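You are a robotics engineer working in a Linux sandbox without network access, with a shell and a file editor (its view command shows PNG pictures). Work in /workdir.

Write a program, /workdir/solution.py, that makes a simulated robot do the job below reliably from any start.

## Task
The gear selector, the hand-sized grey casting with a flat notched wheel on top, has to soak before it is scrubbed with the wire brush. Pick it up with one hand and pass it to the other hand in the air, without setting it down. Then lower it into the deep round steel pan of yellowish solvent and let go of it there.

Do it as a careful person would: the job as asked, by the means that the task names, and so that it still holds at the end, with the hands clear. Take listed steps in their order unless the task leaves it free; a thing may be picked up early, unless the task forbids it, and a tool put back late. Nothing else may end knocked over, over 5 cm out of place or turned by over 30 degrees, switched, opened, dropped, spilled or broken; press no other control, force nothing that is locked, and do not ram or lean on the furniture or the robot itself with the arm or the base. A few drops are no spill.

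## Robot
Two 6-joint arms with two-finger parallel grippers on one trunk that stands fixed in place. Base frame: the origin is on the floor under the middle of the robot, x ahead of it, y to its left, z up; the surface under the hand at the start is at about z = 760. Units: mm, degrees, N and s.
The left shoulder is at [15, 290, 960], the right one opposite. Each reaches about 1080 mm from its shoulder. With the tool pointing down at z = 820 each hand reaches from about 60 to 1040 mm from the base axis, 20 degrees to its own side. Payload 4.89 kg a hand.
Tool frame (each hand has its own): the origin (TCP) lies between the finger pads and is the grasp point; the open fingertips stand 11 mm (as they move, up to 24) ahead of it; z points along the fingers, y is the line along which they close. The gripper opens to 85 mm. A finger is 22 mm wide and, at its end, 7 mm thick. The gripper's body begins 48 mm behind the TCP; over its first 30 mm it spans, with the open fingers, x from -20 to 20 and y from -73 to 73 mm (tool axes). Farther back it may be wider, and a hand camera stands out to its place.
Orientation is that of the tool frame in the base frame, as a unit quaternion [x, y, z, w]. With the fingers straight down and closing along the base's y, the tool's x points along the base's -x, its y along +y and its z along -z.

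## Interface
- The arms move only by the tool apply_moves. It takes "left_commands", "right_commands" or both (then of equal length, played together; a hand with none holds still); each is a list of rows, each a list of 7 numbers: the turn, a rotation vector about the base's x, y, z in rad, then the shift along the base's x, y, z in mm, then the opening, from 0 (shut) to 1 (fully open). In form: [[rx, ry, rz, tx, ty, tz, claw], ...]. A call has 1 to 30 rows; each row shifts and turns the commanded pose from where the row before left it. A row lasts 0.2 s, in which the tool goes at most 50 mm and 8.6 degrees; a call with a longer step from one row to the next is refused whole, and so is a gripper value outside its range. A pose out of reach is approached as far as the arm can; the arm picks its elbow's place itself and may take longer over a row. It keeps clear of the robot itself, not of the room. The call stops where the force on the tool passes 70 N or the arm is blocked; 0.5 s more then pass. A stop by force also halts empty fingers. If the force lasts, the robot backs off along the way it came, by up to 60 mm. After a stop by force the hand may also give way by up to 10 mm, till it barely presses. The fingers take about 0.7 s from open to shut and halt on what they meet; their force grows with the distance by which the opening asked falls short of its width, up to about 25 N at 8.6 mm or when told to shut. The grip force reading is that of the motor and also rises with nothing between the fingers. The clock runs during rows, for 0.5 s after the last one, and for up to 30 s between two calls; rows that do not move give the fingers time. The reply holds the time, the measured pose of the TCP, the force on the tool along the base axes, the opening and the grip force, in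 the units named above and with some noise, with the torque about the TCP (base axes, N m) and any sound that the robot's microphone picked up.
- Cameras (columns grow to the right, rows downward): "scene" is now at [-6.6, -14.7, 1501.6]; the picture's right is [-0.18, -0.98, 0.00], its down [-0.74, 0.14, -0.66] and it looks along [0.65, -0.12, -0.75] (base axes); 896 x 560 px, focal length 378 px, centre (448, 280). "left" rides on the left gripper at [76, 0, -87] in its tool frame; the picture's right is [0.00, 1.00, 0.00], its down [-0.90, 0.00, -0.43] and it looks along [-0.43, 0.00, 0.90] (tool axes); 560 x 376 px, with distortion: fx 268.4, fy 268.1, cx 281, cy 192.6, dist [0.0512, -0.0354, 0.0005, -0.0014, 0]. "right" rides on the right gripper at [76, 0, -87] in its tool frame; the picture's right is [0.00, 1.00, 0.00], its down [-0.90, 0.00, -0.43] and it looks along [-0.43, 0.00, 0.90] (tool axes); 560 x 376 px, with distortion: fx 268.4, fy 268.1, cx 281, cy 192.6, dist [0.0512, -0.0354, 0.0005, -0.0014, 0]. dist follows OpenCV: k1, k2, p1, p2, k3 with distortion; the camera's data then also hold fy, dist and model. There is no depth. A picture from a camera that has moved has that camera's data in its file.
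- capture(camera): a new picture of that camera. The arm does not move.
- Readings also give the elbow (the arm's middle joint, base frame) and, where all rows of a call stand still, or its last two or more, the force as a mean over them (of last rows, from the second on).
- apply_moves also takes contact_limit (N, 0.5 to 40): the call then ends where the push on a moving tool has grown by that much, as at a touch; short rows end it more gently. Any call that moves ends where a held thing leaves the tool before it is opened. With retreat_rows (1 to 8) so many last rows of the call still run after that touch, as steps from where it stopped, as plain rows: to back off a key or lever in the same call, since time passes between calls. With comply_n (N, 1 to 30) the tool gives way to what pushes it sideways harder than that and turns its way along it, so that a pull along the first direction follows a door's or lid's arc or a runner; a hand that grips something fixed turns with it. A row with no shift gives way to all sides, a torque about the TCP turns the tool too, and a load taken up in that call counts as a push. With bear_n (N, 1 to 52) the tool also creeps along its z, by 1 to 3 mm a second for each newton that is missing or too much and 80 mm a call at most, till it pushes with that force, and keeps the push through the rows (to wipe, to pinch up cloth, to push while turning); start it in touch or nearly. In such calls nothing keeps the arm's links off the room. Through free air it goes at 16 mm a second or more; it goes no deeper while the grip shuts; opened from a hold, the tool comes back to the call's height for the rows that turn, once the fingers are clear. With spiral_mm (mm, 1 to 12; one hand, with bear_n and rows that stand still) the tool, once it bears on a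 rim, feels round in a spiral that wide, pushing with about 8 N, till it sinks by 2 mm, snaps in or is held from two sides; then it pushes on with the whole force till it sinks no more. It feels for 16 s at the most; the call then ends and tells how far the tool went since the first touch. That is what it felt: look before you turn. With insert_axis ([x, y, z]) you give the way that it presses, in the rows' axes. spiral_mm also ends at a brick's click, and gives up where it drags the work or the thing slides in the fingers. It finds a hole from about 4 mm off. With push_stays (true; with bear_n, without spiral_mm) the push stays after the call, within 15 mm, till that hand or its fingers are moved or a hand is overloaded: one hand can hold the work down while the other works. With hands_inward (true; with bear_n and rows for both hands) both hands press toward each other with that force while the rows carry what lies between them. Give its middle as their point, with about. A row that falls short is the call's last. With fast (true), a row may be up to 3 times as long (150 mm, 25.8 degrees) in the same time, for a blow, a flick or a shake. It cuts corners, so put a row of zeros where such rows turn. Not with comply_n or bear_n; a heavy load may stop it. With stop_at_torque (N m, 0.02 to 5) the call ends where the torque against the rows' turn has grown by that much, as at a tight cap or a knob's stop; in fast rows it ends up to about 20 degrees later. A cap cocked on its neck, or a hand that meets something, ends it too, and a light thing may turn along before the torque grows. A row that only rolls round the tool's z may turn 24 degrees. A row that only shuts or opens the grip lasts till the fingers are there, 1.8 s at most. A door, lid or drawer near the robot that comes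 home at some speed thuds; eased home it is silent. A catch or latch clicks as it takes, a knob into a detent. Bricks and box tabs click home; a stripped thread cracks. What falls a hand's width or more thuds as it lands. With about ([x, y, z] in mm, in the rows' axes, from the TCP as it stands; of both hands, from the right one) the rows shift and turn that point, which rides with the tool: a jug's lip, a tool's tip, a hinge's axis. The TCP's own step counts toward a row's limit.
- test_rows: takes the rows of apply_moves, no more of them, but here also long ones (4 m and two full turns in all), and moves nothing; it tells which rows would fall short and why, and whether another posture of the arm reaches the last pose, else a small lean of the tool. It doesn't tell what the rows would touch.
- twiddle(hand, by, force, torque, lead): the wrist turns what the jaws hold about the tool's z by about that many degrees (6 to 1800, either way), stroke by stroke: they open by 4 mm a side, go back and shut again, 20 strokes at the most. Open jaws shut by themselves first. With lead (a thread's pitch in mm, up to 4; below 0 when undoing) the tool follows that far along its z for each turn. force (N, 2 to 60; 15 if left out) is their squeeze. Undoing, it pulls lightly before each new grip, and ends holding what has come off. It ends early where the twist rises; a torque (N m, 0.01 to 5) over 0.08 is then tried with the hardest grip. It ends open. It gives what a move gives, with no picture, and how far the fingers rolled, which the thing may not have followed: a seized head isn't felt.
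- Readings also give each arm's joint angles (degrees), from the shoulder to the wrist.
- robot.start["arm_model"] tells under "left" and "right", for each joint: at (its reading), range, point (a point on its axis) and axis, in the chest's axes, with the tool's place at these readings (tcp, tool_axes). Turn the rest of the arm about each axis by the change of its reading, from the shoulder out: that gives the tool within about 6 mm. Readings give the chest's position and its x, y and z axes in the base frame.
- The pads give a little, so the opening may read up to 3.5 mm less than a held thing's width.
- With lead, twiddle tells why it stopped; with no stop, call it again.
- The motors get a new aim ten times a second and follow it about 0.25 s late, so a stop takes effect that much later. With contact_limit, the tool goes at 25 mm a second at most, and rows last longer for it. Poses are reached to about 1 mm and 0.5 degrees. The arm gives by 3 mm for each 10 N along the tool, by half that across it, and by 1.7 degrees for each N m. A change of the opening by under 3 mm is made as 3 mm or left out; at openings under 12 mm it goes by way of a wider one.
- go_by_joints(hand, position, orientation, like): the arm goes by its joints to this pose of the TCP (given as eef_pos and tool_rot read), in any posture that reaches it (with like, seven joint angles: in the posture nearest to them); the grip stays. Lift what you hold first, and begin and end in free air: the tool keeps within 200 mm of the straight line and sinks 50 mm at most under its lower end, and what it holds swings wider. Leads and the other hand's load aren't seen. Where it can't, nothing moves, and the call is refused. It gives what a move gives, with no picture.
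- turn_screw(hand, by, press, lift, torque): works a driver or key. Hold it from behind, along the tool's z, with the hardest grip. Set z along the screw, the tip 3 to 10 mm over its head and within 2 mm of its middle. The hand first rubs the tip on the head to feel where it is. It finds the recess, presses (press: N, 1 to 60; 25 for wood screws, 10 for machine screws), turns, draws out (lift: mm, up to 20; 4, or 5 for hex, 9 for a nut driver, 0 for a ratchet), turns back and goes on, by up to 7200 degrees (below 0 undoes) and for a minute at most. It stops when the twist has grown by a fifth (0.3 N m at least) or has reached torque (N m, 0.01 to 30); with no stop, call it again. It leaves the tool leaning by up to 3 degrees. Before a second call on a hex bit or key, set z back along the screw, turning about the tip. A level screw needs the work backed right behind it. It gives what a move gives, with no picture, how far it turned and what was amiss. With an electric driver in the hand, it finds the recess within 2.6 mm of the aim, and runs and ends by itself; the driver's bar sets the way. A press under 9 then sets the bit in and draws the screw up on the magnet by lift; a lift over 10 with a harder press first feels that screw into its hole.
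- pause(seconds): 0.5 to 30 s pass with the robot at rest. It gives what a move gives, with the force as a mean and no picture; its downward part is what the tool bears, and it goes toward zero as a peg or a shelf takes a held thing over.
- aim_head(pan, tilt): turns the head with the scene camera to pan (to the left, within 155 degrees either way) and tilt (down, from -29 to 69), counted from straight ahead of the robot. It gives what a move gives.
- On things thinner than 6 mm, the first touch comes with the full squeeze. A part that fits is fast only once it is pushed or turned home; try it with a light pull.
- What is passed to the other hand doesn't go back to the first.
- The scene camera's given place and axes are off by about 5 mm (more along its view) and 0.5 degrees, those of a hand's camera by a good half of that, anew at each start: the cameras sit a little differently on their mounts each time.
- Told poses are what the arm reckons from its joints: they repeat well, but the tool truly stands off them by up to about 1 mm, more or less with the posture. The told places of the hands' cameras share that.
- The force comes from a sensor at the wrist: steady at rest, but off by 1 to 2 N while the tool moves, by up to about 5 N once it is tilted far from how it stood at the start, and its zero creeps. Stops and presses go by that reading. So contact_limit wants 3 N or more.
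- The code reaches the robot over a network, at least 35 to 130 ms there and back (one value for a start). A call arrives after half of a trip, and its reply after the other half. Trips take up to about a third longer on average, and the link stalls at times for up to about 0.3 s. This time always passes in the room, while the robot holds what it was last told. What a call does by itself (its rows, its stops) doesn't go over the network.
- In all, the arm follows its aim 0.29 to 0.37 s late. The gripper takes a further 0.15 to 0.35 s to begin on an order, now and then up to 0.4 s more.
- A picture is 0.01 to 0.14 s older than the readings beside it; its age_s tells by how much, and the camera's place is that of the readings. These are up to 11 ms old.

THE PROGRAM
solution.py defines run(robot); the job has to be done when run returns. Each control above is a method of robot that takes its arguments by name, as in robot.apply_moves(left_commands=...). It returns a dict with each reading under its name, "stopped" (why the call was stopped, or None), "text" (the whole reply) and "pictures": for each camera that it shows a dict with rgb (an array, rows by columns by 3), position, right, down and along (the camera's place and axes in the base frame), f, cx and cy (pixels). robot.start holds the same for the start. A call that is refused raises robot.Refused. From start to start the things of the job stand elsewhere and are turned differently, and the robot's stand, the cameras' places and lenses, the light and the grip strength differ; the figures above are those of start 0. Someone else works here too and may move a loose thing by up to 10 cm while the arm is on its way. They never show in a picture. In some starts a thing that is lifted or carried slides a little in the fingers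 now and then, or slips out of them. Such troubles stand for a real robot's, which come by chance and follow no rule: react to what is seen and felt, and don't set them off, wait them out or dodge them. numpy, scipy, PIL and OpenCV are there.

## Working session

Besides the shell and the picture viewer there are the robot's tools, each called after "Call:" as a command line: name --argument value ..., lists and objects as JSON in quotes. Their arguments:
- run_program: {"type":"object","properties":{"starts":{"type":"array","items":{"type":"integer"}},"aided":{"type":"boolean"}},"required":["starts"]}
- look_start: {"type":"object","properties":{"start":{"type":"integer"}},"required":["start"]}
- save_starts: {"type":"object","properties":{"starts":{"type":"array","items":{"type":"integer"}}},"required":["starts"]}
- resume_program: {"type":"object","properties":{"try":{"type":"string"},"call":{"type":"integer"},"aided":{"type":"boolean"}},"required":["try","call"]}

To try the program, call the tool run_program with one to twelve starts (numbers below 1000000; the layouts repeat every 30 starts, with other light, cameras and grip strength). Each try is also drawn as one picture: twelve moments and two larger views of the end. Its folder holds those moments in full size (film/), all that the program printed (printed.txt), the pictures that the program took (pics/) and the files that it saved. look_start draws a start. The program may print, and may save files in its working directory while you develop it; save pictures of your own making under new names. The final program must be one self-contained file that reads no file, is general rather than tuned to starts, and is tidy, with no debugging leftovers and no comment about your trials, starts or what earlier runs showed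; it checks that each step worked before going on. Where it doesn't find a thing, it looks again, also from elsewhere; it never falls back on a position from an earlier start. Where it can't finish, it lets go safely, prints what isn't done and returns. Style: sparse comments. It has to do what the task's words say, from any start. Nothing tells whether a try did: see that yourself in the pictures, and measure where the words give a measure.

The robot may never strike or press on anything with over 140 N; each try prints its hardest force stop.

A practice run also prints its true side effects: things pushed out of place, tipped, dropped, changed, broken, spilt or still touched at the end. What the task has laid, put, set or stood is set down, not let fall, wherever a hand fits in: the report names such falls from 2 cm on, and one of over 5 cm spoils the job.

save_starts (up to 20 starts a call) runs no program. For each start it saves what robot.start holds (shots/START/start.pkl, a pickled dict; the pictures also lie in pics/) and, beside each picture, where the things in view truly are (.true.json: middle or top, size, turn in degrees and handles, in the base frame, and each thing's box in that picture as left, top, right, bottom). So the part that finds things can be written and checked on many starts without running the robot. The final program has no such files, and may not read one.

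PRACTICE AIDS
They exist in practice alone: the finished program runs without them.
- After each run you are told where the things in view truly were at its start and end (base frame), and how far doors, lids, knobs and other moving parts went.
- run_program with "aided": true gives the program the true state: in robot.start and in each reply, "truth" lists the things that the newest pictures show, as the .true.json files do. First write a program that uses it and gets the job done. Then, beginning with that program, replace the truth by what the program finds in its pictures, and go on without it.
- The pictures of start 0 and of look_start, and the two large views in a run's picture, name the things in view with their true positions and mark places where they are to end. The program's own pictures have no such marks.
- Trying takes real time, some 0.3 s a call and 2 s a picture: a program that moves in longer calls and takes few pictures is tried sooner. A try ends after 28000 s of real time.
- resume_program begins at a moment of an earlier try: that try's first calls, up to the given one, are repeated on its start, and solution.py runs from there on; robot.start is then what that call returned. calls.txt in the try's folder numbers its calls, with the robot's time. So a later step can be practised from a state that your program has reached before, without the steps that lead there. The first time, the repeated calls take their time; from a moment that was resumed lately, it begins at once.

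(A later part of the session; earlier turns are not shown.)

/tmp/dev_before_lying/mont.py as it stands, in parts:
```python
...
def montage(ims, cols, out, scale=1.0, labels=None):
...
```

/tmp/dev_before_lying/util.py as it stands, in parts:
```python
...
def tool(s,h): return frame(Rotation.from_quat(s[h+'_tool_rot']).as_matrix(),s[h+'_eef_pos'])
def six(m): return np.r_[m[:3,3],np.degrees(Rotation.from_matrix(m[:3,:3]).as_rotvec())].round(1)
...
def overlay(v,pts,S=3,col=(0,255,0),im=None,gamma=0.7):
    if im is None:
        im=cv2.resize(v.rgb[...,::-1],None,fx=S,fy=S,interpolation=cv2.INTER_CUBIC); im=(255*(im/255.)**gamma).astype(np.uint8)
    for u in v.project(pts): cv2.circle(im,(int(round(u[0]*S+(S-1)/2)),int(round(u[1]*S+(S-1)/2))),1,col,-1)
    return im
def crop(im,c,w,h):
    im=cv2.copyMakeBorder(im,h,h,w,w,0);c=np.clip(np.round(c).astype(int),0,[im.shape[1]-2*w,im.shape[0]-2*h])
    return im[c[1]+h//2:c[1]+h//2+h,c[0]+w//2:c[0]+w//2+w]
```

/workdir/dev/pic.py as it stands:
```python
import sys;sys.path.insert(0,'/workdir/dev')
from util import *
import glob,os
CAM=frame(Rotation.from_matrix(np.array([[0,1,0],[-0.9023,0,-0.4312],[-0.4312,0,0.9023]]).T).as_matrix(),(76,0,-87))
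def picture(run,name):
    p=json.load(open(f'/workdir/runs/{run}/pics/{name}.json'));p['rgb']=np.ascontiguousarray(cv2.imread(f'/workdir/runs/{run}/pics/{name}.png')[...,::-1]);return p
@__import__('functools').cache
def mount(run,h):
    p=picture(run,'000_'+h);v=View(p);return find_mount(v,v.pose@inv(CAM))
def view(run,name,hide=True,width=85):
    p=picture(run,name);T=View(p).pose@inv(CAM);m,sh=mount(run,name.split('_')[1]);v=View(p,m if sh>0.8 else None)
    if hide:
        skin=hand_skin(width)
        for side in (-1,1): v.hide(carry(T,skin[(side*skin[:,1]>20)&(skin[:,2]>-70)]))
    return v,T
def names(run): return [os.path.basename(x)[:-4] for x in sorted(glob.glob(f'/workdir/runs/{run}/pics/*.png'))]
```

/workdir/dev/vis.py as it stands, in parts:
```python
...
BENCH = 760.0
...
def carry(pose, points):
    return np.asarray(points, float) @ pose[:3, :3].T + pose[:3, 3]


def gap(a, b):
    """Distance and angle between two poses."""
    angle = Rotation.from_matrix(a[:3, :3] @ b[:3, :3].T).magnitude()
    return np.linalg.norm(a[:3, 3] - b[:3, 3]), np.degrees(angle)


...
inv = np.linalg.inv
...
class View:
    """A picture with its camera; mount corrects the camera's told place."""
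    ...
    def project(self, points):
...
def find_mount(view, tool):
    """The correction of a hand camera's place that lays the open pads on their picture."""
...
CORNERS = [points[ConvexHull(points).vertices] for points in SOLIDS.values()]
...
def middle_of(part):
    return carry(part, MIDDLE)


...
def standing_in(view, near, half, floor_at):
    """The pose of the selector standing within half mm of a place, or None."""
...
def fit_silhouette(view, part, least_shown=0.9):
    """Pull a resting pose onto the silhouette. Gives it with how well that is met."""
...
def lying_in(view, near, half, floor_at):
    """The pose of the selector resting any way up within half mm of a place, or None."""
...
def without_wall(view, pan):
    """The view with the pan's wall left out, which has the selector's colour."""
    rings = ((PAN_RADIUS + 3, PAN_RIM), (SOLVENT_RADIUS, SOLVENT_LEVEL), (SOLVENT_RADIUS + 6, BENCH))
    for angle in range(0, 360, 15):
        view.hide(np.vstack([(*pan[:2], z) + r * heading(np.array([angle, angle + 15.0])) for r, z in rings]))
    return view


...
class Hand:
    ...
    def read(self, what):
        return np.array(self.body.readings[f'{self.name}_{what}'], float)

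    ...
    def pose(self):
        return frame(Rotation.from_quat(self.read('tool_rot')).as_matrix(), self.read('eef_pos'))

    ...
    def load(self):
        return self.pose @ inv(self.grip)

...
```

```bash
cd /workdir && cat > /tmp/t5.py <<'E'
import sys;sys.path.insert(0,"/workdir/dev")
from pic import *
run='024_start140118'
fl=lambda p:BENCH
part=None
for n in names(run)[5:13]:
    v,T=view(run,n,hide=False)
    if T[2,3]>1000:
        v,T=view(run,n);part=standing_in(v,T[:3,3]+60*X,330,fl);print(n,None if part is None else six(part))
    else:
        seen=standing_in(v,part[:3,3],130,fl);print(n,None if seen is None else (six(seen),gap(seen,part)))
E
python /tmp/t5.py; cat runs/024_start140118/calls.txt | head -30
```

```text
013_left [977.7 106.6 760.1   0.   -0.  -73.5]
018_left (array([980.1, 106.2, 759.8,  -0. ,   0. , -73.2]), (np.float64(2.4863560567888623), np.float64(0.3001110382507485)))
023_left [977.5 106.  760.1   0.   -0.  -73.4]
028_left (array([980.5, 105.9, 759.8,  -0. ,   0. , -73.2]), (np.float64(2.963819030273425), np.float64(0.23237600633629235)))
033_left [977.8 106.2 760.1   0.   -0.  -73.8]
038_left (array([980.7, 106.1, 759.7,   0. ,   0. , -73.1]), (np.float64(2.905807837273411), np.float64(0.6919464722827595)))
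044_left [977.7 106.1 760.1   0.   -0.  -73.5]
049_left (array([980.6, 105.9, 759.7,   0. ,   0. , -73.1]), (np.float64(2.958978561509318), np.float64(0.3689637907172563)))
1 3.8 s apply_moves
2 7.3 s apply_moves
3 8.4 s aim_head
4 8.4 s capture
5 14.0 s apply_moves
6 14.0 s capture
7 19.4 s apply_moves
8 24.4 s apply_moves
9 24.5 s capture
10 30.6 s apply_moves
11 36.4 s apply_moves
12 36.5 s capture
13 40.5 s apply_moves
14 42.2 s apply_moves
15 46.5 s apply_moves
16 46.5 s capture
17 52.8 s apply_moves
18 58.7 s apply_moves
19 58.8 s capture
20 62.9 s apply_moves
21 64.6 s apply_moves
22 68.9 s apply_moves
23 68.9 s capture
24 78.0 s apply_moves
25 83.9 s apply_moves
26 83.9 s capture
27 87.7 s apply_moves
28 89.8 s apply_moves
29 96.2 s apply_moves
30 96.3 s capture
```

Call:
save_starts --starts '[140118]'

```text
shots/140118: start.pkl, pics/000_scene.true.json, pics/000_right.true.json, pics/000_left.true.json
```

```bash
cd /workdir && cat > /tmp/t6.py <<'E'
import sys;sys.path.insert(0,"/workdir/dev")
from pic import *
s=pickle.load(open('shots/140118/start.pkl','rb'))
for h in('left','right'):
    m,sh=find_mount(View(s['pictures'][h]),tool(s,h));print(h,six(m),sh,s[h+'_width'],six(inv(tool(s,h))@View(s['pictures'][h]).pose@inv(CAM)))
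run='024_start140118';fl=lambda p:BENCH
print(np.abs(picture(run,'000_left')['rgb'].astype(int)-s['pictures']['left']['rgb']).max())
m=find_mount(View(s['pictures']['left']),tool(s,'left'))[0]
for mm in (m,None):
  for n in names(run)[5:9]:
    p=picture(run,n);v=View(p,mm);T=View(p).pose@inv(CAM)
    if T[2,3]>1000:
        part=standing_in(v,T[:3,3]+60*X,330,fl);print(n,None if part is None else six(part))
    else:
        seen=standing_in(v,part[:3,3],130,fl);print(n,None if seen is None else (six(seen),gap(seen,part)))
E
python /tmp/t6.py
```

```text
left [-1.6 -3.  -9.5 -0.6  0.2  0.5] 0.7220185399055481 85.3 [-0.9  0.5  5.1 -0.   0.  -0. ]
right [ 0.5  0.1 -1.7 -0.4 -0.1 -0.2] 0.9878048896789551 85.3 [-0.1  0.1 -0.8 -0.   0.1 -0. ]
0
013_left [981.4 106.2 760.1   0.   -0.  -73.8]
018_left (array([979.1, 106.8, 760.1,   0. ,  -0. , -73.7]), (np.float64(2.3715333155766887), np.float64(0.017122983785401724)))
023_left [981.5 105.8 760.1   0.   -0.  -74. ]
028_left (array([979.4, 106.6, 760.1,   0. ,  -0. , -73.8]), (np.float64(2.1705039898119027), np.float64(0.12382390220152349)))
013_left [975.3 108.7 760.    0.   -0.  -74.1]
018_left None
023_left [974.9 107.5 760.    0.   -0.  -74.3]
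028_left None
```

Call:
save_starts --starts '[107083,151129,1030,2051,3112,4173,5234,6295,7356,8417,9478,10539,11600,12661,30000,41012,52024,63035,74047,85058]'

```text
shots/107083: start.pkl, pics/000_scene.true.json, pics/000_right.true.json, pics/000_left.true.json
shots/151129: start.pkl, pics/000_scene.true.json, pics/000_right.true.json, pics/000_left.true.json
shots/1030: start.pkl, pics/000_scene.true.json, pics/000_right.true.json, pics/000_left.true.json
shots/2051: start.pkl, pics/000_scene.true.json, pics/000_right.true.json, pics/000_left.true.json
shots/3112: start.pkl, pics/000_scene.true.json, pics/000_right.true.json, pics/000_left.true.json
shots/4173: start.pkl, pics/000_scene.true.json, pics/000_right.true.json, pics/000_left.true.json
shots/5234: start.pkl, pics/000_scene.true.json, pics/000_right.true.json, pics/000_left.true.json
shots/6295: start.pkl, pics/000_scene.true.json, pics/000_right.true.json, pics/000_left.true.json
shots/7356: start.pkl, pics/000_scene.true.json, pics/000_right.true.json, pics/000_left.true.json
shots/8417: start.pkl, pics/000_scene.true.json, pics/000_right.true.json, pics/000_left.true.json
shots/9478: start.pkl, pics/000_scene.true.json, pics/000_right.true.json, pics/000_left.true.json
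shots/10539: start.pkl, pics/000_scene.true.json, pics/000_right.true.json, pics/000_left.true.json
shots/11600: start.pkl, pics/000_scene.true.json, pics/000_right.true.json, pics/000_left.true.json
shots/12661: start.pkl, pics/000_scene.true.json, pics/000_right.true.json, pics/000_left.true.json
shots/30000: start.pkl, pics/000_scene.true.json, pics/000_right.true.json, pics/000_left.true.json
shots/41012: start.pkl, pics/000_scene.true.json, pics/000_right.true.json, pics/000_left.true.json
shots/52024: start.pkl, pics/000_scene.true.json, pics/000_right.true.json, pics/000_left.true.json
shots/63035: start.pkl, pics/000_scene.true.json, pics/000_right.true.json, pics/000_left.true.json
shots/74047: start.pkl, pics/000_scene.true.json, pics/000_right.true.json, pics/000_left.true.json
shots/85058: start.pkl, pics/000_scene.true.json, pics/000_right.true.json, pics/000_left.true.json
```

```bash
cd /workdir && python - <<'E'
s=open('dev/pic.py').read()
s=s.replace("""    p=picture(run,'000_'+h);v=View(p);return find_mount(v,v.pose@inv(CAM))""","""    s=start(run);return find_mount(View(s['pictures'][h]),tool(s,h))""")
s=s.replace("@__import__","def start(run): return pickle.load(open(f\"/workdir/shots/{run.split('start')[1]}/start.pkl\",'rb'))\n@__import__")
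s=s.replace("T=View(p).pose@inv(CAM);","h=name.split('_')[1];s=start(run);T=View(p).pose@inv(View(s['pictures'][h]).pose)@tool(s,h);")
open('dev/pic.py','w').write(s)
E
cat > /tmp/t7.py <<'E'
import sys;sys.path.insert(0,"/workdir/dev")
from pic import *
ims=[];lab=[]
for run,pan,seq in (('024_start107083',(544,-353,836),[('117_left','119_left','127_right'),('383_left','385_left','391_right')]),('024_start151129',(520,-342,836),[('075_right','077_right','080_right'),('092_right','094_right','100_right'),('245_right','248_right','252_right')])):
    pan=np.array(pan,float);fl=lambda p:BENCH
    print(run,[(six(mount(run,h)[0]),round(mount(run,h)[1],2)) for h in('left','right')])
    for a,b,c in seq:
        v,T=view(run,a);part=lying_in(without_wall(v,pan),T[:3,3]+60*X,330,fl)
        print(a,T[:3,3].round(),None if part is None else (middle_of(part).round(1),part[2,:3].round(2)))
        if part is None: continue
        for n in (b,c):
            v,T=view(run,n,width=85 if n==b else 70);seen,m=fit_silhouette(without_wall(v,pan),part,0.6)
            print('  ',n,T[:3,3].round(),'lean %.0f'%np.degrees(np.arccos(-T[2,2])),round(m,2),np.round(gap(seen,part),1),middle_of(seen).round(1),seen[2,:3].round(2))
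            im=overlay(v,carry(seen,np.vstack(CORNERS)),S=2);ims.append(crop(im,2*v.project(middle_of(seen)),440,440));lab.append(n)
            if n==b: part=seen
montage(ims,4,'/workdir/view/a.png',1.0,lab)
E
python /tmp/t7.py
```

```text
024_start107083 [(array([-0.4,  1.1, -2.9, -0.3, -0.1, -0.3]), 0.96), (array([-0.6, -1.2, -1.9, -0.1,  0.1, -0.3]), 1.0)]
117_left [ 700.  449. 1080.] (array([713. , 403.5, 796.1]), array([ 0.06, -0.99,  0.15]))
   119_left [ 713.  404. 1036.] lean 8 0.62 [0.6 1.9] [713.1 403.6 796.4] [ 0.04 -0.99  0.16]
   127_right [655. 338. 921.] lean 33 0.32 [1.8 2.9] [712.1 403.7 796.2] [ 0.05 -0.99  0.12]
383_left [ 573.  403. 1080.] (array([712.1, 403.1, 796.3]), array([ 0.1 , -0.99,  0.11]))
   385_left [ 712.  403. 1035.] lean 8 0.59 [1.1 3.7] [713.7 404.1 796. ] [ 0.06 -0.99  0.12]
   391_right [651. 341. 919.] lean 34 0.35 [4.  4.6] [712.1 403.3 797.1] [ 0.02 -1.    0.08]
024_start151129 [(array([ 1.7,  1.5, -2.4,  0. ,  0.2,  0.4]), 0.91), (array([ 1.2, -0.8,  1.3, -0.2,  0.2, -0.1]), 0.94)]
075_right [ 571.  -42. 1080.] None
092_right [ 749.  -66. 1080.] (array([756.8, -67.5, 819.1]), array([ 0.97,  0.12, -0.22]))
   094_right [ 757.  -67. 1035.] lean 8 0.61 [3.6 5.3] [757.6 -66.5 819.3] [ 0.96  0.13 -0.23]
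   100_right [641. -94. 912.] lean 49 0.18 [2.4 2.6] [758.1 -64.1 819.9] [ 0.97  0.09 -0.22]
245_right [ 756.  -66. 1081.] (array([757.7, -67.6, 819.3]), array([ 0.96,  0.14, -0.23]))
   248_right [ 757.  -68. 1034.] lean 8 0.61 [1.3 3. ] [757.  -66.7 819.2] [ 0.96  0.15 -0.22]
   252_right [642. -98. 914.] lean 48 0.23 [7.9 9.3] [753.4 -66.9 818.9] [ 0.98  0.15 -0.16]
```

View /workdir/view/a.png

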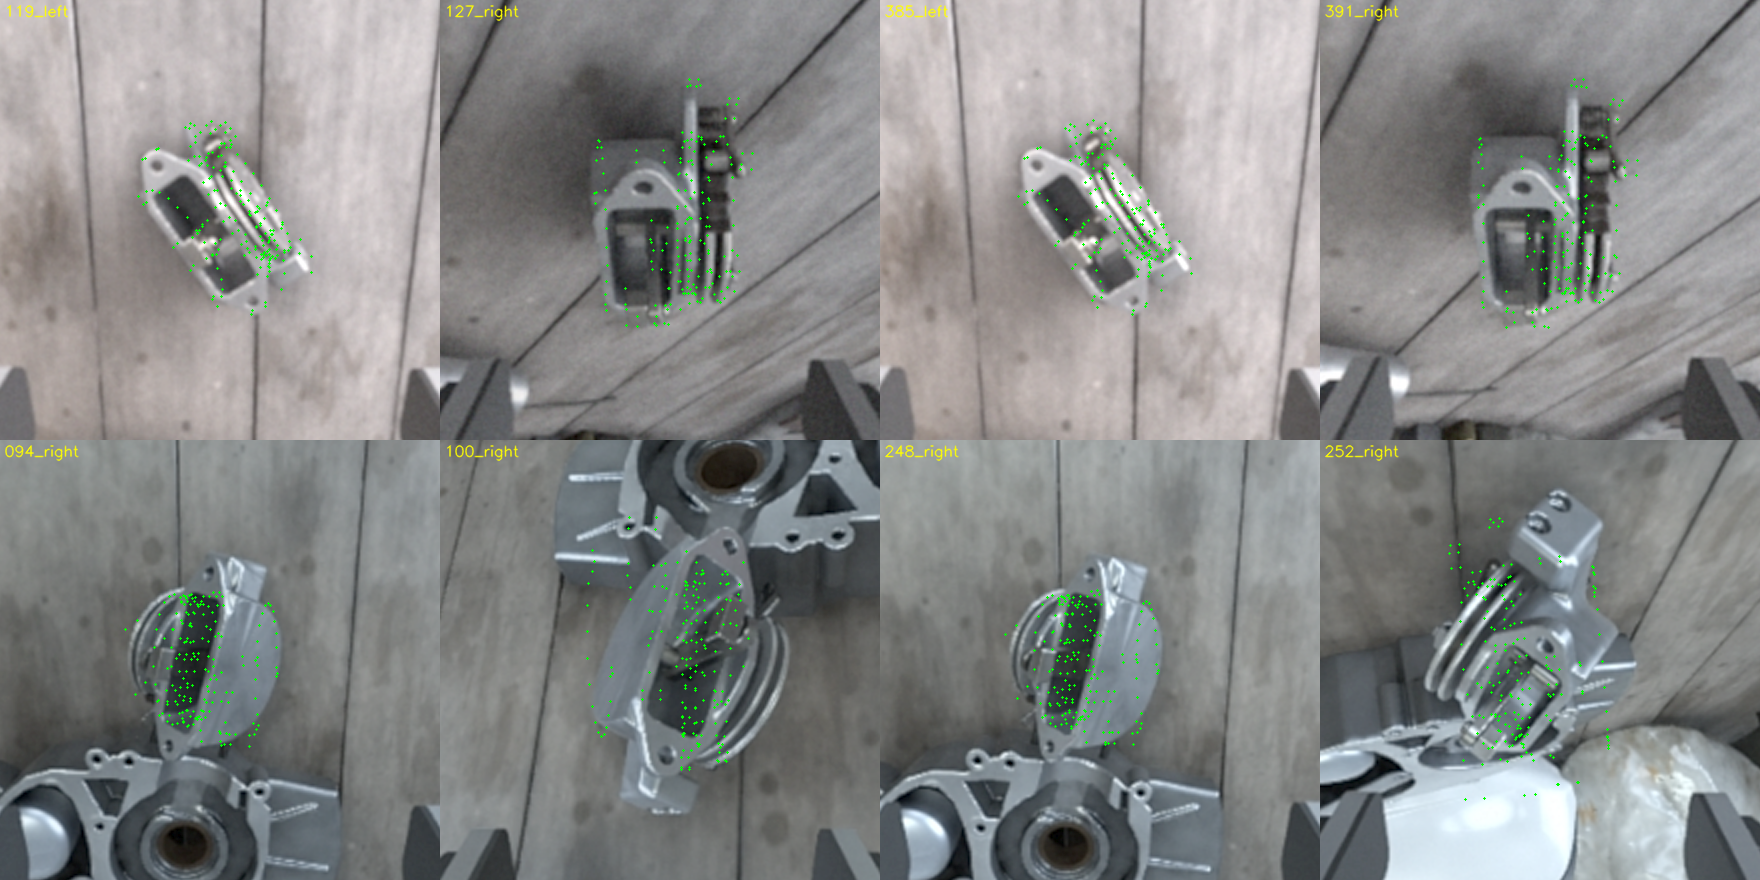

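```bash
cd /workdir && cat > /tmp/t8.py <<'E'
import sys;sys.path.insert(0,"/workdir/dev")
from pic import *
ims=[];lab=[]
for run,ns in (('024_start107083',['098_right','103_right','127_right','119_left']),('024_start151129',['094_right','100_right'])):
    for n in ns:
        v,T=view(run,n);w=v.warmth;m=np.median(w)
        ims+= [v.rgb[...,::-1].copy(),cv2.cvtColor(np.uint8(np.clip(128+(w-m)*900,0,255)),cv2.COLOR_GRAY2BGR)];lab+=[n,'%.2f'%m]
montage(ims,4,'/workdir/view/a.png',0.85,lab)
E
python /tmp/t8.py
```

```text
(no output)
```

View /workdir/view/a.png

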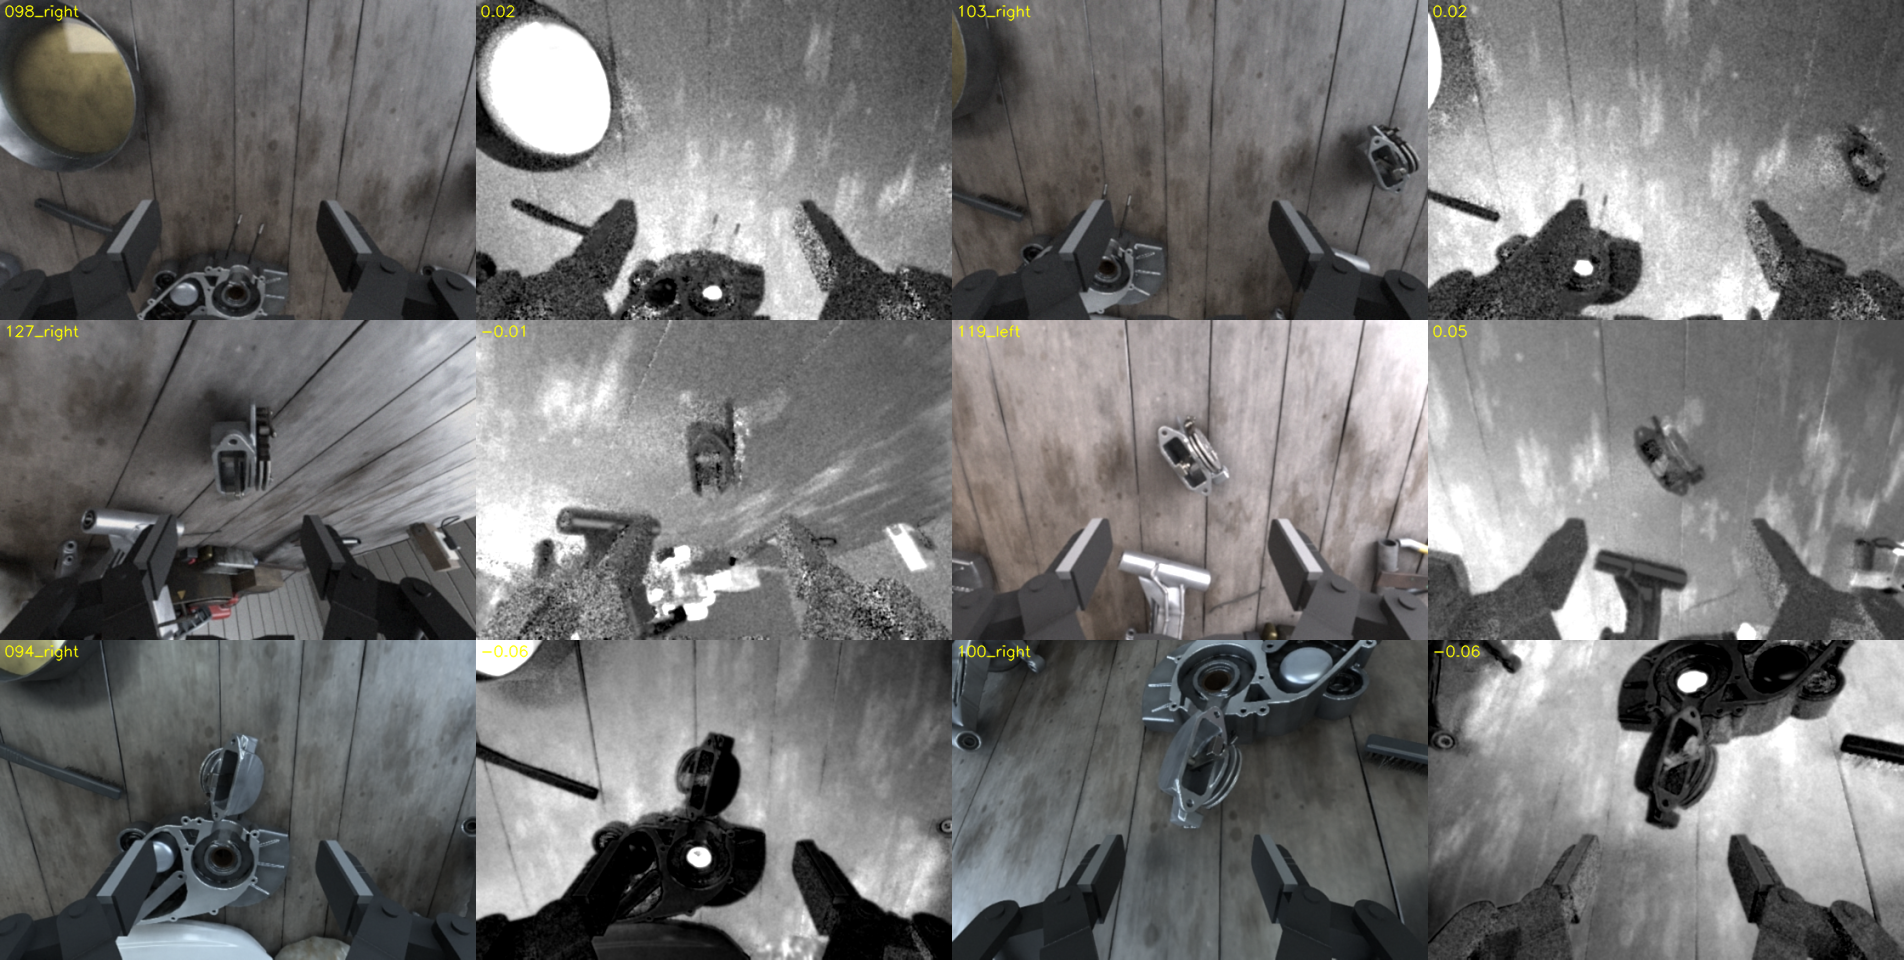

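```bash
cd /workdir && cat build.sh && wc -l dev/p*.py && cat dev/p1_geometry.py dev/p2_vision.py
```

```text
#!/bin/bash
cd /workdir
cat dev/p1_*.py dev/p2_*.py dev/p3_*.py dev/p4_*.py dev/p5_*.py > dev/vis.py
if [ "$1" = final ]; then cp dev/vis.py solution.py; else cat dev/vis.py dev/p9_dev.py > solution.py; fi
python -c "import ast;ast.parse(open('solution.py').read())" && wc -l solution.py
   60 dev/p1_geometry.py
  390 dev/p2_vision.py
  130 dev/p3_grips.py
  198 dev/p4_arms.py
  409 dev/p5_job.py
   23 dev/p9_dev.py
   17 dev/pic.py
 1227 total
"""Pick up the gear selector, pass it to the other hand in the air and lower it into the pan."""
import itertools

import cv2
import numpy as np
from scipy.optimize import least_squares, minimize
from scipy.spatial import ConvexHull
from scipy.spatial.distance import cdist
from scipy.spatial.transform import Rotation

BENCH = 760.0
X, Y, Z = np.eye(3)
DOWN = np.diag([-1.0, 1.0, -1.0])


# ---------------------------------------------------------------- poses (4 x 4, mm and degrees)

def turn(axis, angle):
    return Rotation.from_rotvec(np.radians(angle) * np.asarray(axis, float)).as_matrix()


def frame(rot=None, pos=(0, 0, 0)):
    pose = np.eye(4)
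    pose[:3, :3] = np.eye(3) if rot is None else rot
    pose[:3, 3] = pos
    return pose


def shift(step):
    return frame(None, step)


def twist(six):
    return frame(turn(six[3:], 1.0), six[:3])


def carry(pose, points):
    return np.asarray(points, float) @ pose[:3, :3].T + pose[:3, 3]


def gap(a, b):
    """Distance and angle between two poses."""
    angle = Rotation.from_matrix(a[:3, :3] @ b[:3, :3].T).magnitude()
    return np.linalg.norm(a[:3, 3] - b[:3, 3]), np.degrees(angle)


def heading(angle):
    angle = np.radians(angle)
    return np.stack([np.cos(angle), np.sin(angle), 0 * angle], -1)


def bearing(vector):
    return np.degrees(np.arctan2(vector[1], vector[0]))


def unit(vectors):
    return vectors / np.maximum(np.linalg.norm(vectors, axis=-1, keepdims=True), 1e-9)


inv = np.linalg.inv


# ---------------------------------------------------------------- pictures

class View:
    """A picture with its camera; mount corrects the camera's told place."""

    def __init__(self, picture, mount=None):
        self.rgb = np.ascontiguousarray(picture['rgb'])
        axes = np.column_stack([picture[k] for k in ('right', 'down', 'along')])
        self.pose = frame(Rotation.from_matrix(axes).as_matrix(), picture['position'])
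        if mount is not None:
            self.pose = self.pose @ mount
        self.focal = np.array([picture['f'], picture.get('fy', picture['f'])], float)
        self.centre = np.array([picture['cx'], picture['cy']], float)
        self.dist = np.array(picture.get('dist', np.zeros(5)), float)
        self.grey = cv2.GaussianBlur(self.rgb.astype(np.float32).mean(2), (0, 0), 0.6) + 12
        colour = np.log(cv2.GaussianBlur(self.rgb.astype(np.float32), (0, 0), 0.8) + 8)
        self.warmth = colour[..., 0] - colour[..., 2]
        self.clear = np.pad(np.ones(np.subtract(self.grey.shape, 4), np.uint8), 2)

    def project(self, points):
        p = (np.asarray(points, float) - self.pose[:3, 3]) @ self.pose[:3, :3]
        x, y = p[..., 0] / np.maximum(p[..., 2], 1), p[..., 1] / np.maximum(p[..., 2], 1)
        k1, k2, p1, p2, k3 = self.dist
        r2 = np.minimum(x * x + y * y, 2.2)
        scale = 1 + r2 * (k1 + r2 * (k2 + r2 * k3))
        bent = np.stack([x * scale + 2 * p1 * x * y + p2 * (r2 + 2 * x * x),
                         y * scale + 2 * p2 * x * y + p1 * (r2 + 2 * y * y)], -1)
        return np.where(p[..., 2:] > 1, bent * self.focal + self.centre, -1e4)

    def hide(self, points):
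        """Leave out what lies behind the hull of these points."""
        pixels = self.project(points)
        if abs(pixels).max() < 5000:
            cv2.fillConvexPoly(self.clear, cv2.convexHull(pixels.astype(np.int32)), 0)

    def shows(self, pixels):
        at = np.clip(np.round(pixels), 0, np.array(self.clear.shape[::-1]) - 1).astype(int)
        return self.clear[at[..., 1], at[..., 0]] > 0

    def sample(self, pixels, image=None):
        image = self.grey if image is None else image
        return cv2.remap(image, pixels.astype(np.float32), None, cv2.INTER_LINEAR,
                         borderMode=cv2.BORDER_REPLICATE)

    def edges(self, image, middle, span, blur, faint):
        """The image's edges, as complex numbers of size 0 to 1, on a level square; and where that is shown."""
        pixels = self.project(middle + np.stack([*np.meshgrid(span, span), np.zeros((len(span),) * 2)], -1))
        slope, shown = slopes(self.sample(pixels, image), blur), self.shows(pixels)
        return slope / np.hypot(abs(slope), faint) * cv2.erode(np.uint8(shown), None), shown


def slopes(image, blur):
    image = cv2.GaussianBlur(image.astype(np.float32), (0, 0), blur)
    return cv2.Sobel(image, cv2.CV_32F, 1, 0) + 1j * cv2.Sobel(image, cv2.CV_32F, 0, 1)


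def correlate(image, pattern):
    if np.iscomplexobj(image):
        return correlate(image.real, pattern.real) + correlate(image.imag, pattern.imag)
    return cv2.matchTemplate(image.astype(np.float32), pattern.astype(np.float32), cv2.TM_CCORR)


def peak(match):
    """The place of the best match, in cells from the middle, and its value."""
    row, col = np.unravel_index(np.argmax(match), match.shape)
    return np.array([col - len(match) // 2, row - len(match) // 2, 0.0]), float(match[row, col])


def circle_match(edges, shown, radius, width, order, least_shown):
    """How well the edges meet a circle (in cells); of order 1 it is brighter inside, of order 2 either way."""
    ring = np.arange(-63, 64)
    spoke = np.add.outer(1j * ring, ring) + 1e-6
    band = np.exp(-0.5 * ((abs(spoke) - radius) / width) ** 2)
    band /= band.sum()
    return correlate(edges ** order, band * (-spoke / abs(spoke)) ** order) \
        / np.maximum(correlate(shown, band), least_shown)


# A row of an outline: a point, the edge's direction, the way to its bright side, 1 if that is known.

def straight(a, b, bright, count):
    along = unit(np.subtract(b, a))
    return np.array([[*p, *along, *bright, 1] for p in np.linspace(a, b, count)], float)


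def round_edge(centre, radius, count, span=180, known=1):
    out = heading(np.linspace(-span, span, count, endpoint=span < 180))
    return np.column_stack([np.add(centre, radius * out), np.cross(Z, out), out, np.full(count, known)])


def polyline(corners, z, count):
    """Level edges through the corners, bright on their left."""
    corners = [np.array([x, y, z]) for x, y in corners]
    return np.vstack([straight(0.75 * a + 0.25 * b, 0.25 * a + 0.75 * b, unit(np.cross(Z, b - a)), count)
                      for a, b in zip(corners, corners[1:])])


def fit_outline(view, outline, pose, spread, reaches):
    """Pull a pose onto the picture's edges. Gives it with the share of the outline that is met."""
    points, along, across, known = np.split(outline, [3, 6, 9], 1)
    six = np.zeros(6)
    for reach in reaches:
        now = pose @ twist(six)
        pixels = view.project(carry(now, points))
        tangent = unit(view.project(carry(now, points + along)) - pixels)
        normal = view.project(carry(now, points + across)) - pixels
        normal = unit(normal - tangent * np.sum(normal * tangent, 1, keepdims=True))
        steps = np.arange(-reach - 0.75, reach + 0.76, 0.25)
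        profile = view.sample(pixels[:, None] + steps[:, None] * normal[:, None])
        slope = (profile[:, 6:] - profile[:, :-6]) / profile.mean(1, keepdims=True)
        slope = np.where(known, slope, abs(slope)) * view.shows(pixels)[:, None]
        best = np.argmax(slope * (1 - 0.5 * (steps[3:-3] / reach) ** 2), 1)
        weight = np.clip(slope[np.arange(len(best)), best] / 0.12, 0, 1)
        target = np.sum(pixels * normal, 1) + steps[3:-3][best]

        def misses(six):
            return np.sum(view.project(carry(pose @ twist(six), points)) * normal, 1) - target

        def cost(six):
            miss = misses(six)
            return np.r_[weight * miss / (1 + (miss / (0.3 * reach)) ** 2) ** 0.25, six / spread]

        six = least_squares(cost, six, max_nfev=8).x
    return pose @ twist(six), float(np.mean(weight * (abs(misses(six)) < 0.9)))


# ---------------------------------------------------------------- the hand cameras' true places

PADS = np.vstack([edge for s in (-1, 1) for edge in (
    straight((11, 44 * s, -25), (11, 44 * s, 6), s * Y, 12),
    straight((11, 49.25 * s, -25), (11, 49.25 * s, -3), -s * Y, 8),
    straight((11, 45 * s, -26.4), (11, 48.2 * s, -26.4), Z, 5),
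    straight((-11.1, 42.6 * s, -24), (-11.1, 42.6 * s, 6), -X, 10),
    straight((-6, 42.6 * s, 11), (6, 42.6 * s, 11), Z, 6))])


def find_mount(view, tool):
    """The correction of a hand camera's place that lays the open pads on their picture."""
    to_camera = inv(view.pose) @ tool
    outline = PADS.copy()
    outline[:, :3] = carry(to_camera, PADS[:, :3])
    for k in (3, 6):
        outline[:, k:k + 3] = PADS[:, k:k + 3] @ to_camera[:3, :3].T
    spread = np.array([5, 5, 5, 0.8, 0.8, 0.8])
    fits = [fit_outline(view, outline, view.pose @ shift((dx, dy, 0)), spread, (9, 5, 3, 2))
            for dx in (-4, 0, 4) for dy in (-3, 3)]
    pose, share = max(fits, key=lambda fit: fit[1])
    return inv(pose) @ view.pose, share


# ---------------------------------------------------------------- the selector's shape
# Its frame: origin under the wheel's axis, x toward the cable block, z up through the wheel.

def prism(corners, low, high):
    """Points on the side walls of an upright prism."""
    corners = np.array(corners, float)
    ring = np.vstack([np.linspace(a, b, int(np.linalg.norm(b - a) / 4) + 1, endpoint=False)
                      for a, b in zip(corners, np.roll(corners, -1, 0))])
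    return np.array([[x, y, z] for x, y in ring for z in np.linspace(low, high, int((high - low) / 6) + 2)])


def block(x0, x1, y0, y1, low, high):
    return prism([(x0, y0), (x1, y0), (x1, y1), (x0, y1)], low, high)


def arc(radius, first, last):
    return list(radius * heading(np.arange(first, last + 1, 15.0))[:, :2])


WHEEL_TOP = 54.8
WHEEL_RADIUS = 38.6
FOOT_FRONT, FOOT_BACK = -23.0, 32.5
MIDDLE = np.array([0, 0, WHEEL_TOP / 2])
SOLIDS = {
    'foot': prism([(41.5, -23), *(np.array(arc(1, 0, 180)) * (41.5, 37.5) - (0, 5)), (-41.5, -23)], 0, 38),
    'plate': prism([*arc(34.5, -155, 100), (-25, 32.5), (-52, 29), (-58, 25), (-60, 18), (-48, 0)], 38, 42),
    'flange': np.vstack([block(-57, 57, -23, -17, 16, 26), block(-36, 36, -23, -17, 0, 42)]),
    'shift arm': block(-7, 7, -52, -23, 23, 27),
    'knob': block(-8, 8, -52, -44, 11, 29),
    'bracket': block(30, 46, 12, 28, 24, 44),
    'cable block': block(46, 61, 4, 37, 34, 57),
    'wheel': prism(arc(WHEEL_RADIUS, 0, 345), 45, WHEEL_TOP),
    'clamp': block(4, 20, -27, -18, 56, 62),
    'lever': prism([(-37, 27), (-43, 29), (-48, 26), (-45, 0), (-52, -13), (-47, -16), (-35, 0)], 56, 60)}
CORNERS = [points[ConvexHull(points).vertices] for points in SOLIDS.values()]
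SELECTOR = np.vstack(list(SOLIDS.values()))
# What points up in each of the ways that it can rest.
RESTS = unit(np.array([(0, 0, 1), (-0.03, -0.09, -1), (0.12, -0.98, 0.12), (-0.52, 0.72, -0.45), (0.34, 0.81, -0.48),
                       (0.97, 0.11, -0.21)]))


def levelled(rot, up):
    """The attitude nearest to rot in which this direction of the selector points up."""
    return Rotation.align_vectors([Z], [rot @ up])[0].as_matrix() @ rot


def resting(rot, place, floor):
    """The selector's pose in this attitude, on a floor, with its middle over a place."""
    return frame(rot, (*(place - rot @ MIDDLE)[:2], floor - np.min(SELECTOR @ rot[2])))


def middle_of(part):
    return carry(part, MIDDLE)


# ---------------------------------------------------------------- the selector, seen by its wheel

HOLES = [((20, 12.3), 4.0), ((-13.8, 16.2), 3.1), ((-7.7, -19.7), 1.8)]
SLOT = [(8, -17), (8, -13.4), (16.5, -13.4), (16.5, -17)]
TEETH = [(-25.7, 26.5)] + [tuple((27.3, 34.8)[k % 2] * heading(144 + 9 * k)[:2]) for k in range(9)] \
    + [(-26, -26.5)]
WHEEL = np.vstack([round_edge((0, 0, 0), WHEEL_RADIUS, 44, 130, known=0),
                   round_edge((0, 0, 1), 6.2, 8, known=0),
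                   *[round_edge((*at, 0), radius, int(3 * radius) + 1) for at, radius in HOLES],
                   polyline(SLOT, 0, 2), polyline(TEETH, 0, 4)])


def fit_wheel(view, pose, spread, reaches=(5, 3, 2, 2)):
    top, share = fit_outline(view, WHEEL, pose @ shift(WHEEL_TOP * Z), np.array(spread, float), reaches)
    return top @ shift(-WHEEL_TOP * Z), share


def wheel_pattern():
    """The wheel from above at 1 px a mm: its shades, and where they hold."""
    def fine(points):
        return np.round((np.array(points) + 40) * 8 + 3.5).astype(np.int32)

    shade, valid = np.zeros((2, 648, 648), np.float32)
    cv2.circle(valid, fine((0, 0)).tolist(), 8 * 36, 1, -1)
    cv2.fillPoly(valid, [fine([(2, -18), (23, -18), (23, -32), (2, -32)])], 0)
    cv2.fillPoly(shade, [fine(TEETH + [(-40, -40), (-40, 40)])], -0.7)
    cv2.fillPoly(shade, [fine(SLOT)], -1)
    for at, radius in HOLES:
        cv2.circle(shade, fine(at).tolist(), int(8 * radius), -1, -1)
    return [cv2.resize(a, (81, 81), interpolation=cv2.INTER_AREA) for a in (shade, valid)]


def match_wheel(view, plane, half, yaws):
    """Where the wheel's pattern is met best, within half mm of a selector pose and in its plane."""
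    span = np.arange(-half - 40, half + 41.0)
    grid = np.stack([*np.meshgrid(span, span), np.full((len(span),) * 2, WHEEL_TOP)], -1)
    pixels = view.project(carry(plane, grid))
    flat = np.log(view.sample(pixels))
    flat = (cv2.GaussianBlur(flat, (0, 0), 0.8) - cv2.GaussianBlur(flat, (0, 0), 5)) * view.shows(pixels)
    flat = np.tanh(flat / 0.25).astype(np.float32)
    shade, valid = wheel_pattern()
    shade = cv2.GaussianBlur(shade, (0, 0), 1.2) - cv2.GaussianBlur(shade, (0, 0), 5)
    shade = (shade - np.average(shade, weights=valid)) * valid
    disc = cv2.circle(np.zeros((81, 81), np.float32), (40, 40), 35, 1, -1)
    energy = cv2.matchTemplate(flat * flat, disc, cv2.TM_CCORR) + 0.01 * disc.sum()
    best, best_yaw = np.full(energy.shape, -np.inf), np.zeros(energy.shape)
    for yaw in yaws:
        turned = cv2.warpAffine(shade, cv2.getRotationMatrix2D((40, 40), -float(yaw), 1), (81, 81))
        match = cv2.matchTemplate(flat, turned, cv2.TM_CCORR)
        best_yaw[match > best] = yaw
        best = np.maximum(best, match)
    best /= np.sqrt(energy) * np.linalg.norm(shade)
    row, col = np.unravel_index(np.argmax(best), best.shape)
    return plane @ frame(turn(Z, best_yaw[row, col]), (col - half, row - half, 0)), float(best[row, col])


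def standing_in(view, near, half, floor_at):
    """The pose of the selector standing within half mm of a place, or None."""
    guess, match = match_wheel(view, shift((near[0], near[1], floor_at(near))), half, range(0, 360, 6))
    ray = carry(guess, WHEEL_TOP * Z) - view.pose[:3, 3]
    guess = shift((floor_at(guess[:3, 3]) - guess[2, 3]) * ray / ray[2]) @ guess
    pose, share = fit_wheel(view, guess, (9, 9, 0.4, 0.1, 0.1, 20))
    return pose if match > 0.42 and share > 0.62 else None


def held_in(view, expected):
    """The pose of the selector in the fingers, which may have slid or turned there, or None."""
    middle = shift(50 * Z)
    best, best_share = None, 0.6
    for tilt in (0, -12, 12, -24, 24):
        for drop in (0, 8):
            plane = expected @ middle @ frame(turn(Y, tilt), -drop * Z) @ inv(middle)
            guess, _ = match_wheel(view, plane, 16, range(-18, 19, 6))
            pose, share = fit_wheel(view, guess, (9, 9, 9, 9, 9, 20), (8, 5, 3, 2, 2))
            if share > best_share:
                best, best_share = pose, share
        if best_share > 0.72:
            break
    return best


# ---------------------------------------------------------------- the selector, seen by its silhouette
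# The grey metal is cooler in colour than the wood and the solvent.

def silhouette(view, part, middle, span):
    """The selector's outer edge as the camera sees it against a level square, with a weight of 1 in all."""
    eye, mask = view.pose[:3, 3], np.full((len(span),) * 2, 255, np.uint8)
    for corners in CORNERS:
        rays = carry(part, corners) - eye
        cells = ((eye + rays * (middle[2] - eye[2]) / rays[:, 2:] - middle)[:, :2] - span[0]) / (span[1] - span[0])
        cv2.fillConvexPoly(mask, cv2.convexHull(np.int32(16 * cells)), 0, cv2.LINE_AA, 4)
    edge = slopes(cv2.dilate(mask, None), 1.0)
    return edge / max(abs(edge).sum(), 1)


def fit_silhouette(view, part, least_shown=0.9):
    """Pull a resting pose onto the silhouette. Gives it with how well that is met."""
    middle, span = middle_of(part), np.arange(-95, 96.0)
    floor = carry(part, SELECTOR)[:, 2].min()
    edges, shown = view.edges(view.warmth, middle, span, 1.2, 0.04)

    def posed(step):
        return resting(turn(step[2:], 1.5) @ part[:3, :3], middle + (*step[:2], 0), floor)

    def match(step):
        edge = silhouette(view, posed(step), middle, span)
        return np.vdot(edge, edges).real / max(abs(edge)[shown].sum(), least_shown)

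    step = minimize(lambda step: 0.002 * np.sum(step[2:4] ** 2) - match(step), np.zeros(5), method='Nelder-Mead',
                    options={'initial_simplex': 2.5 * np.eye(6, 5) - 0.5, 'xatol': 0.2, 'fatol': 0.002}).x
    metal = np.median(view.sample(view.project(carry(posed(step), [SOLIDS['foot'] * 0.8 + 4 * Z])), view.warmth))
    around = view.project([middle + 68 * heading(np.arange(0, 360, 5.0))])
    free = (view.sample(around, view.warmth) > metal + 0.03)[view.shows(around)]
    return posed(step), float(match(step) * np.sum(free) / max(len(free), 1))


def lying_at(view, place, floor):
    """The way of lying near a place that meets the silhouette best, and how well."""
    middle, fits = np.array([place[0], place[1], floor + 30]), []
    edges, _ = view.edges(view.warmth, middle, 1.5 * np.arange(-76, 77), 1.2, 0.05)
    for up in RESTS:
        options = []
        for yaw in range(0, 360, 10):
            part = resting(turn(Z, yaw) @ levelled(np.eye(3), up), middle, floor)
            step, match = peak(correlate(edges, silhouette(view, part, middle, 1.5 * np.arange(-58, 59))))
            options.append((shift(1.5 * step) @ part, match))
        fits += sorted(options, key=lambda fit: -fit[1])[:2]
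    fits = [fit_silhouette(view, part) for part, _ in sorted(fits, key=lambda fit: -fit[1])[:3]]
    return max(fits, key=lambda fit: fit[1])


def lying_in(view, near, half, floor_at):
    """The pose of the selector resting any way up within half mm of a place, or None."""
    middle = np.array([near[0], near[1], BENCH + 30])
    edges, shown = view.edges(-view.warmth, middle, 2.0 * np.arange(-(half // 2) - 63, half // 2 + 64), 2.5, 0.04)
    blobs, fits = circle_match(edges, shown, 22, 4.5, 1, 0.9), []
    for _ in range(5):
        step, _ = peak(blobs)
        fits.append(lying_at(view, middle + 2 * step, floor_at(middle + 2 * step)))
        cv2.circle(blobs, (np.int32(step[:2]) + len(blobs) // 2).tolist(), 20, -1, -1)
    part, match = max(fits, key=lambda fit: fit[1])
    return part if match > 0.56 else None


# ---------------------------------------------------------------- the pan

PAN_RADIUS = 118.5
PAN_RIM = BENCH + 76
PAN_FLOOR = BENCH + 4.5
SOLVENT_RADIUS = 100.0
SOLVENT_LEVEL = BENCH + 30
RIM = round_edge((0, 0, 0), PAN_RADIUS, 90, known=0)


def pan_in(view, near, half, least_shown=0.6):
    """The middle of a round rim with yellowish liquid inside, within half mm of a place, or None."""
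    span = 2.0 * np.arange(-(half // 2) - 63, half // 2 + 64)
    middle = np.array([near[0], near[1], PAN_RIM])
    rim = circle_match(*view.edges(np.log(view.grey), middle, span, 0.8, 0.14), PAN_RADIUS / 2, 1.2, 2, least_shown)
    solvent = circle_match(*view.edges(view.warmth, (*middle[:2], SOLVENT_LEVEL), span, 1.5, 0.1),
                           SOLVENT_RADIUS / 2, 2.2, 1, least_shown)
    step, match = peak(rim + 2 * solvent)
    if match < 1.4:
        return None
    return fit_outline(view, RIM, shift(middle + 2 * step), np.array([3, 3, 0.5, 0.1, 0.1, 0.1]), (3, 2))[0][:3, 3]


def without_wall(view, pan):
    """The view with the pan's wall left out, which has the selector's colour."""
    rings = ((PAN_RADIUS + 3, PAN_RIM), (SOLVENT_RADIUS, SOLVENT_LEVEL), (SOLVENT_RADIUS + 6, BENCH))
    for angle in range(0, 360, 15):
        view.hide(np.vstack([(*pan[:2], z) + r * heading(np.array([angle, angle + 15.0])) for r, z in rings]))
    return view


def covered_share(view, pan):
    """How much of the solvent is hidden by grey metal."""
    def warmth(radii, z):
        points = [[*pan[:2], z] + r * heading(np.arange(0, 360, 6.0)) for r in radii]
        return view.sample(view.project(points), view.warmth)

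    inside = warmth(np.sqrt(np.linspace(20, 90 ** 2, 30)), SOLVENT_LEVEL)
    return float(np.mean(inside < 0.7 * np.median(warmth([112], PAN_RIM - 10)) + 0.3 * np.percentile(inside, 85)))
```

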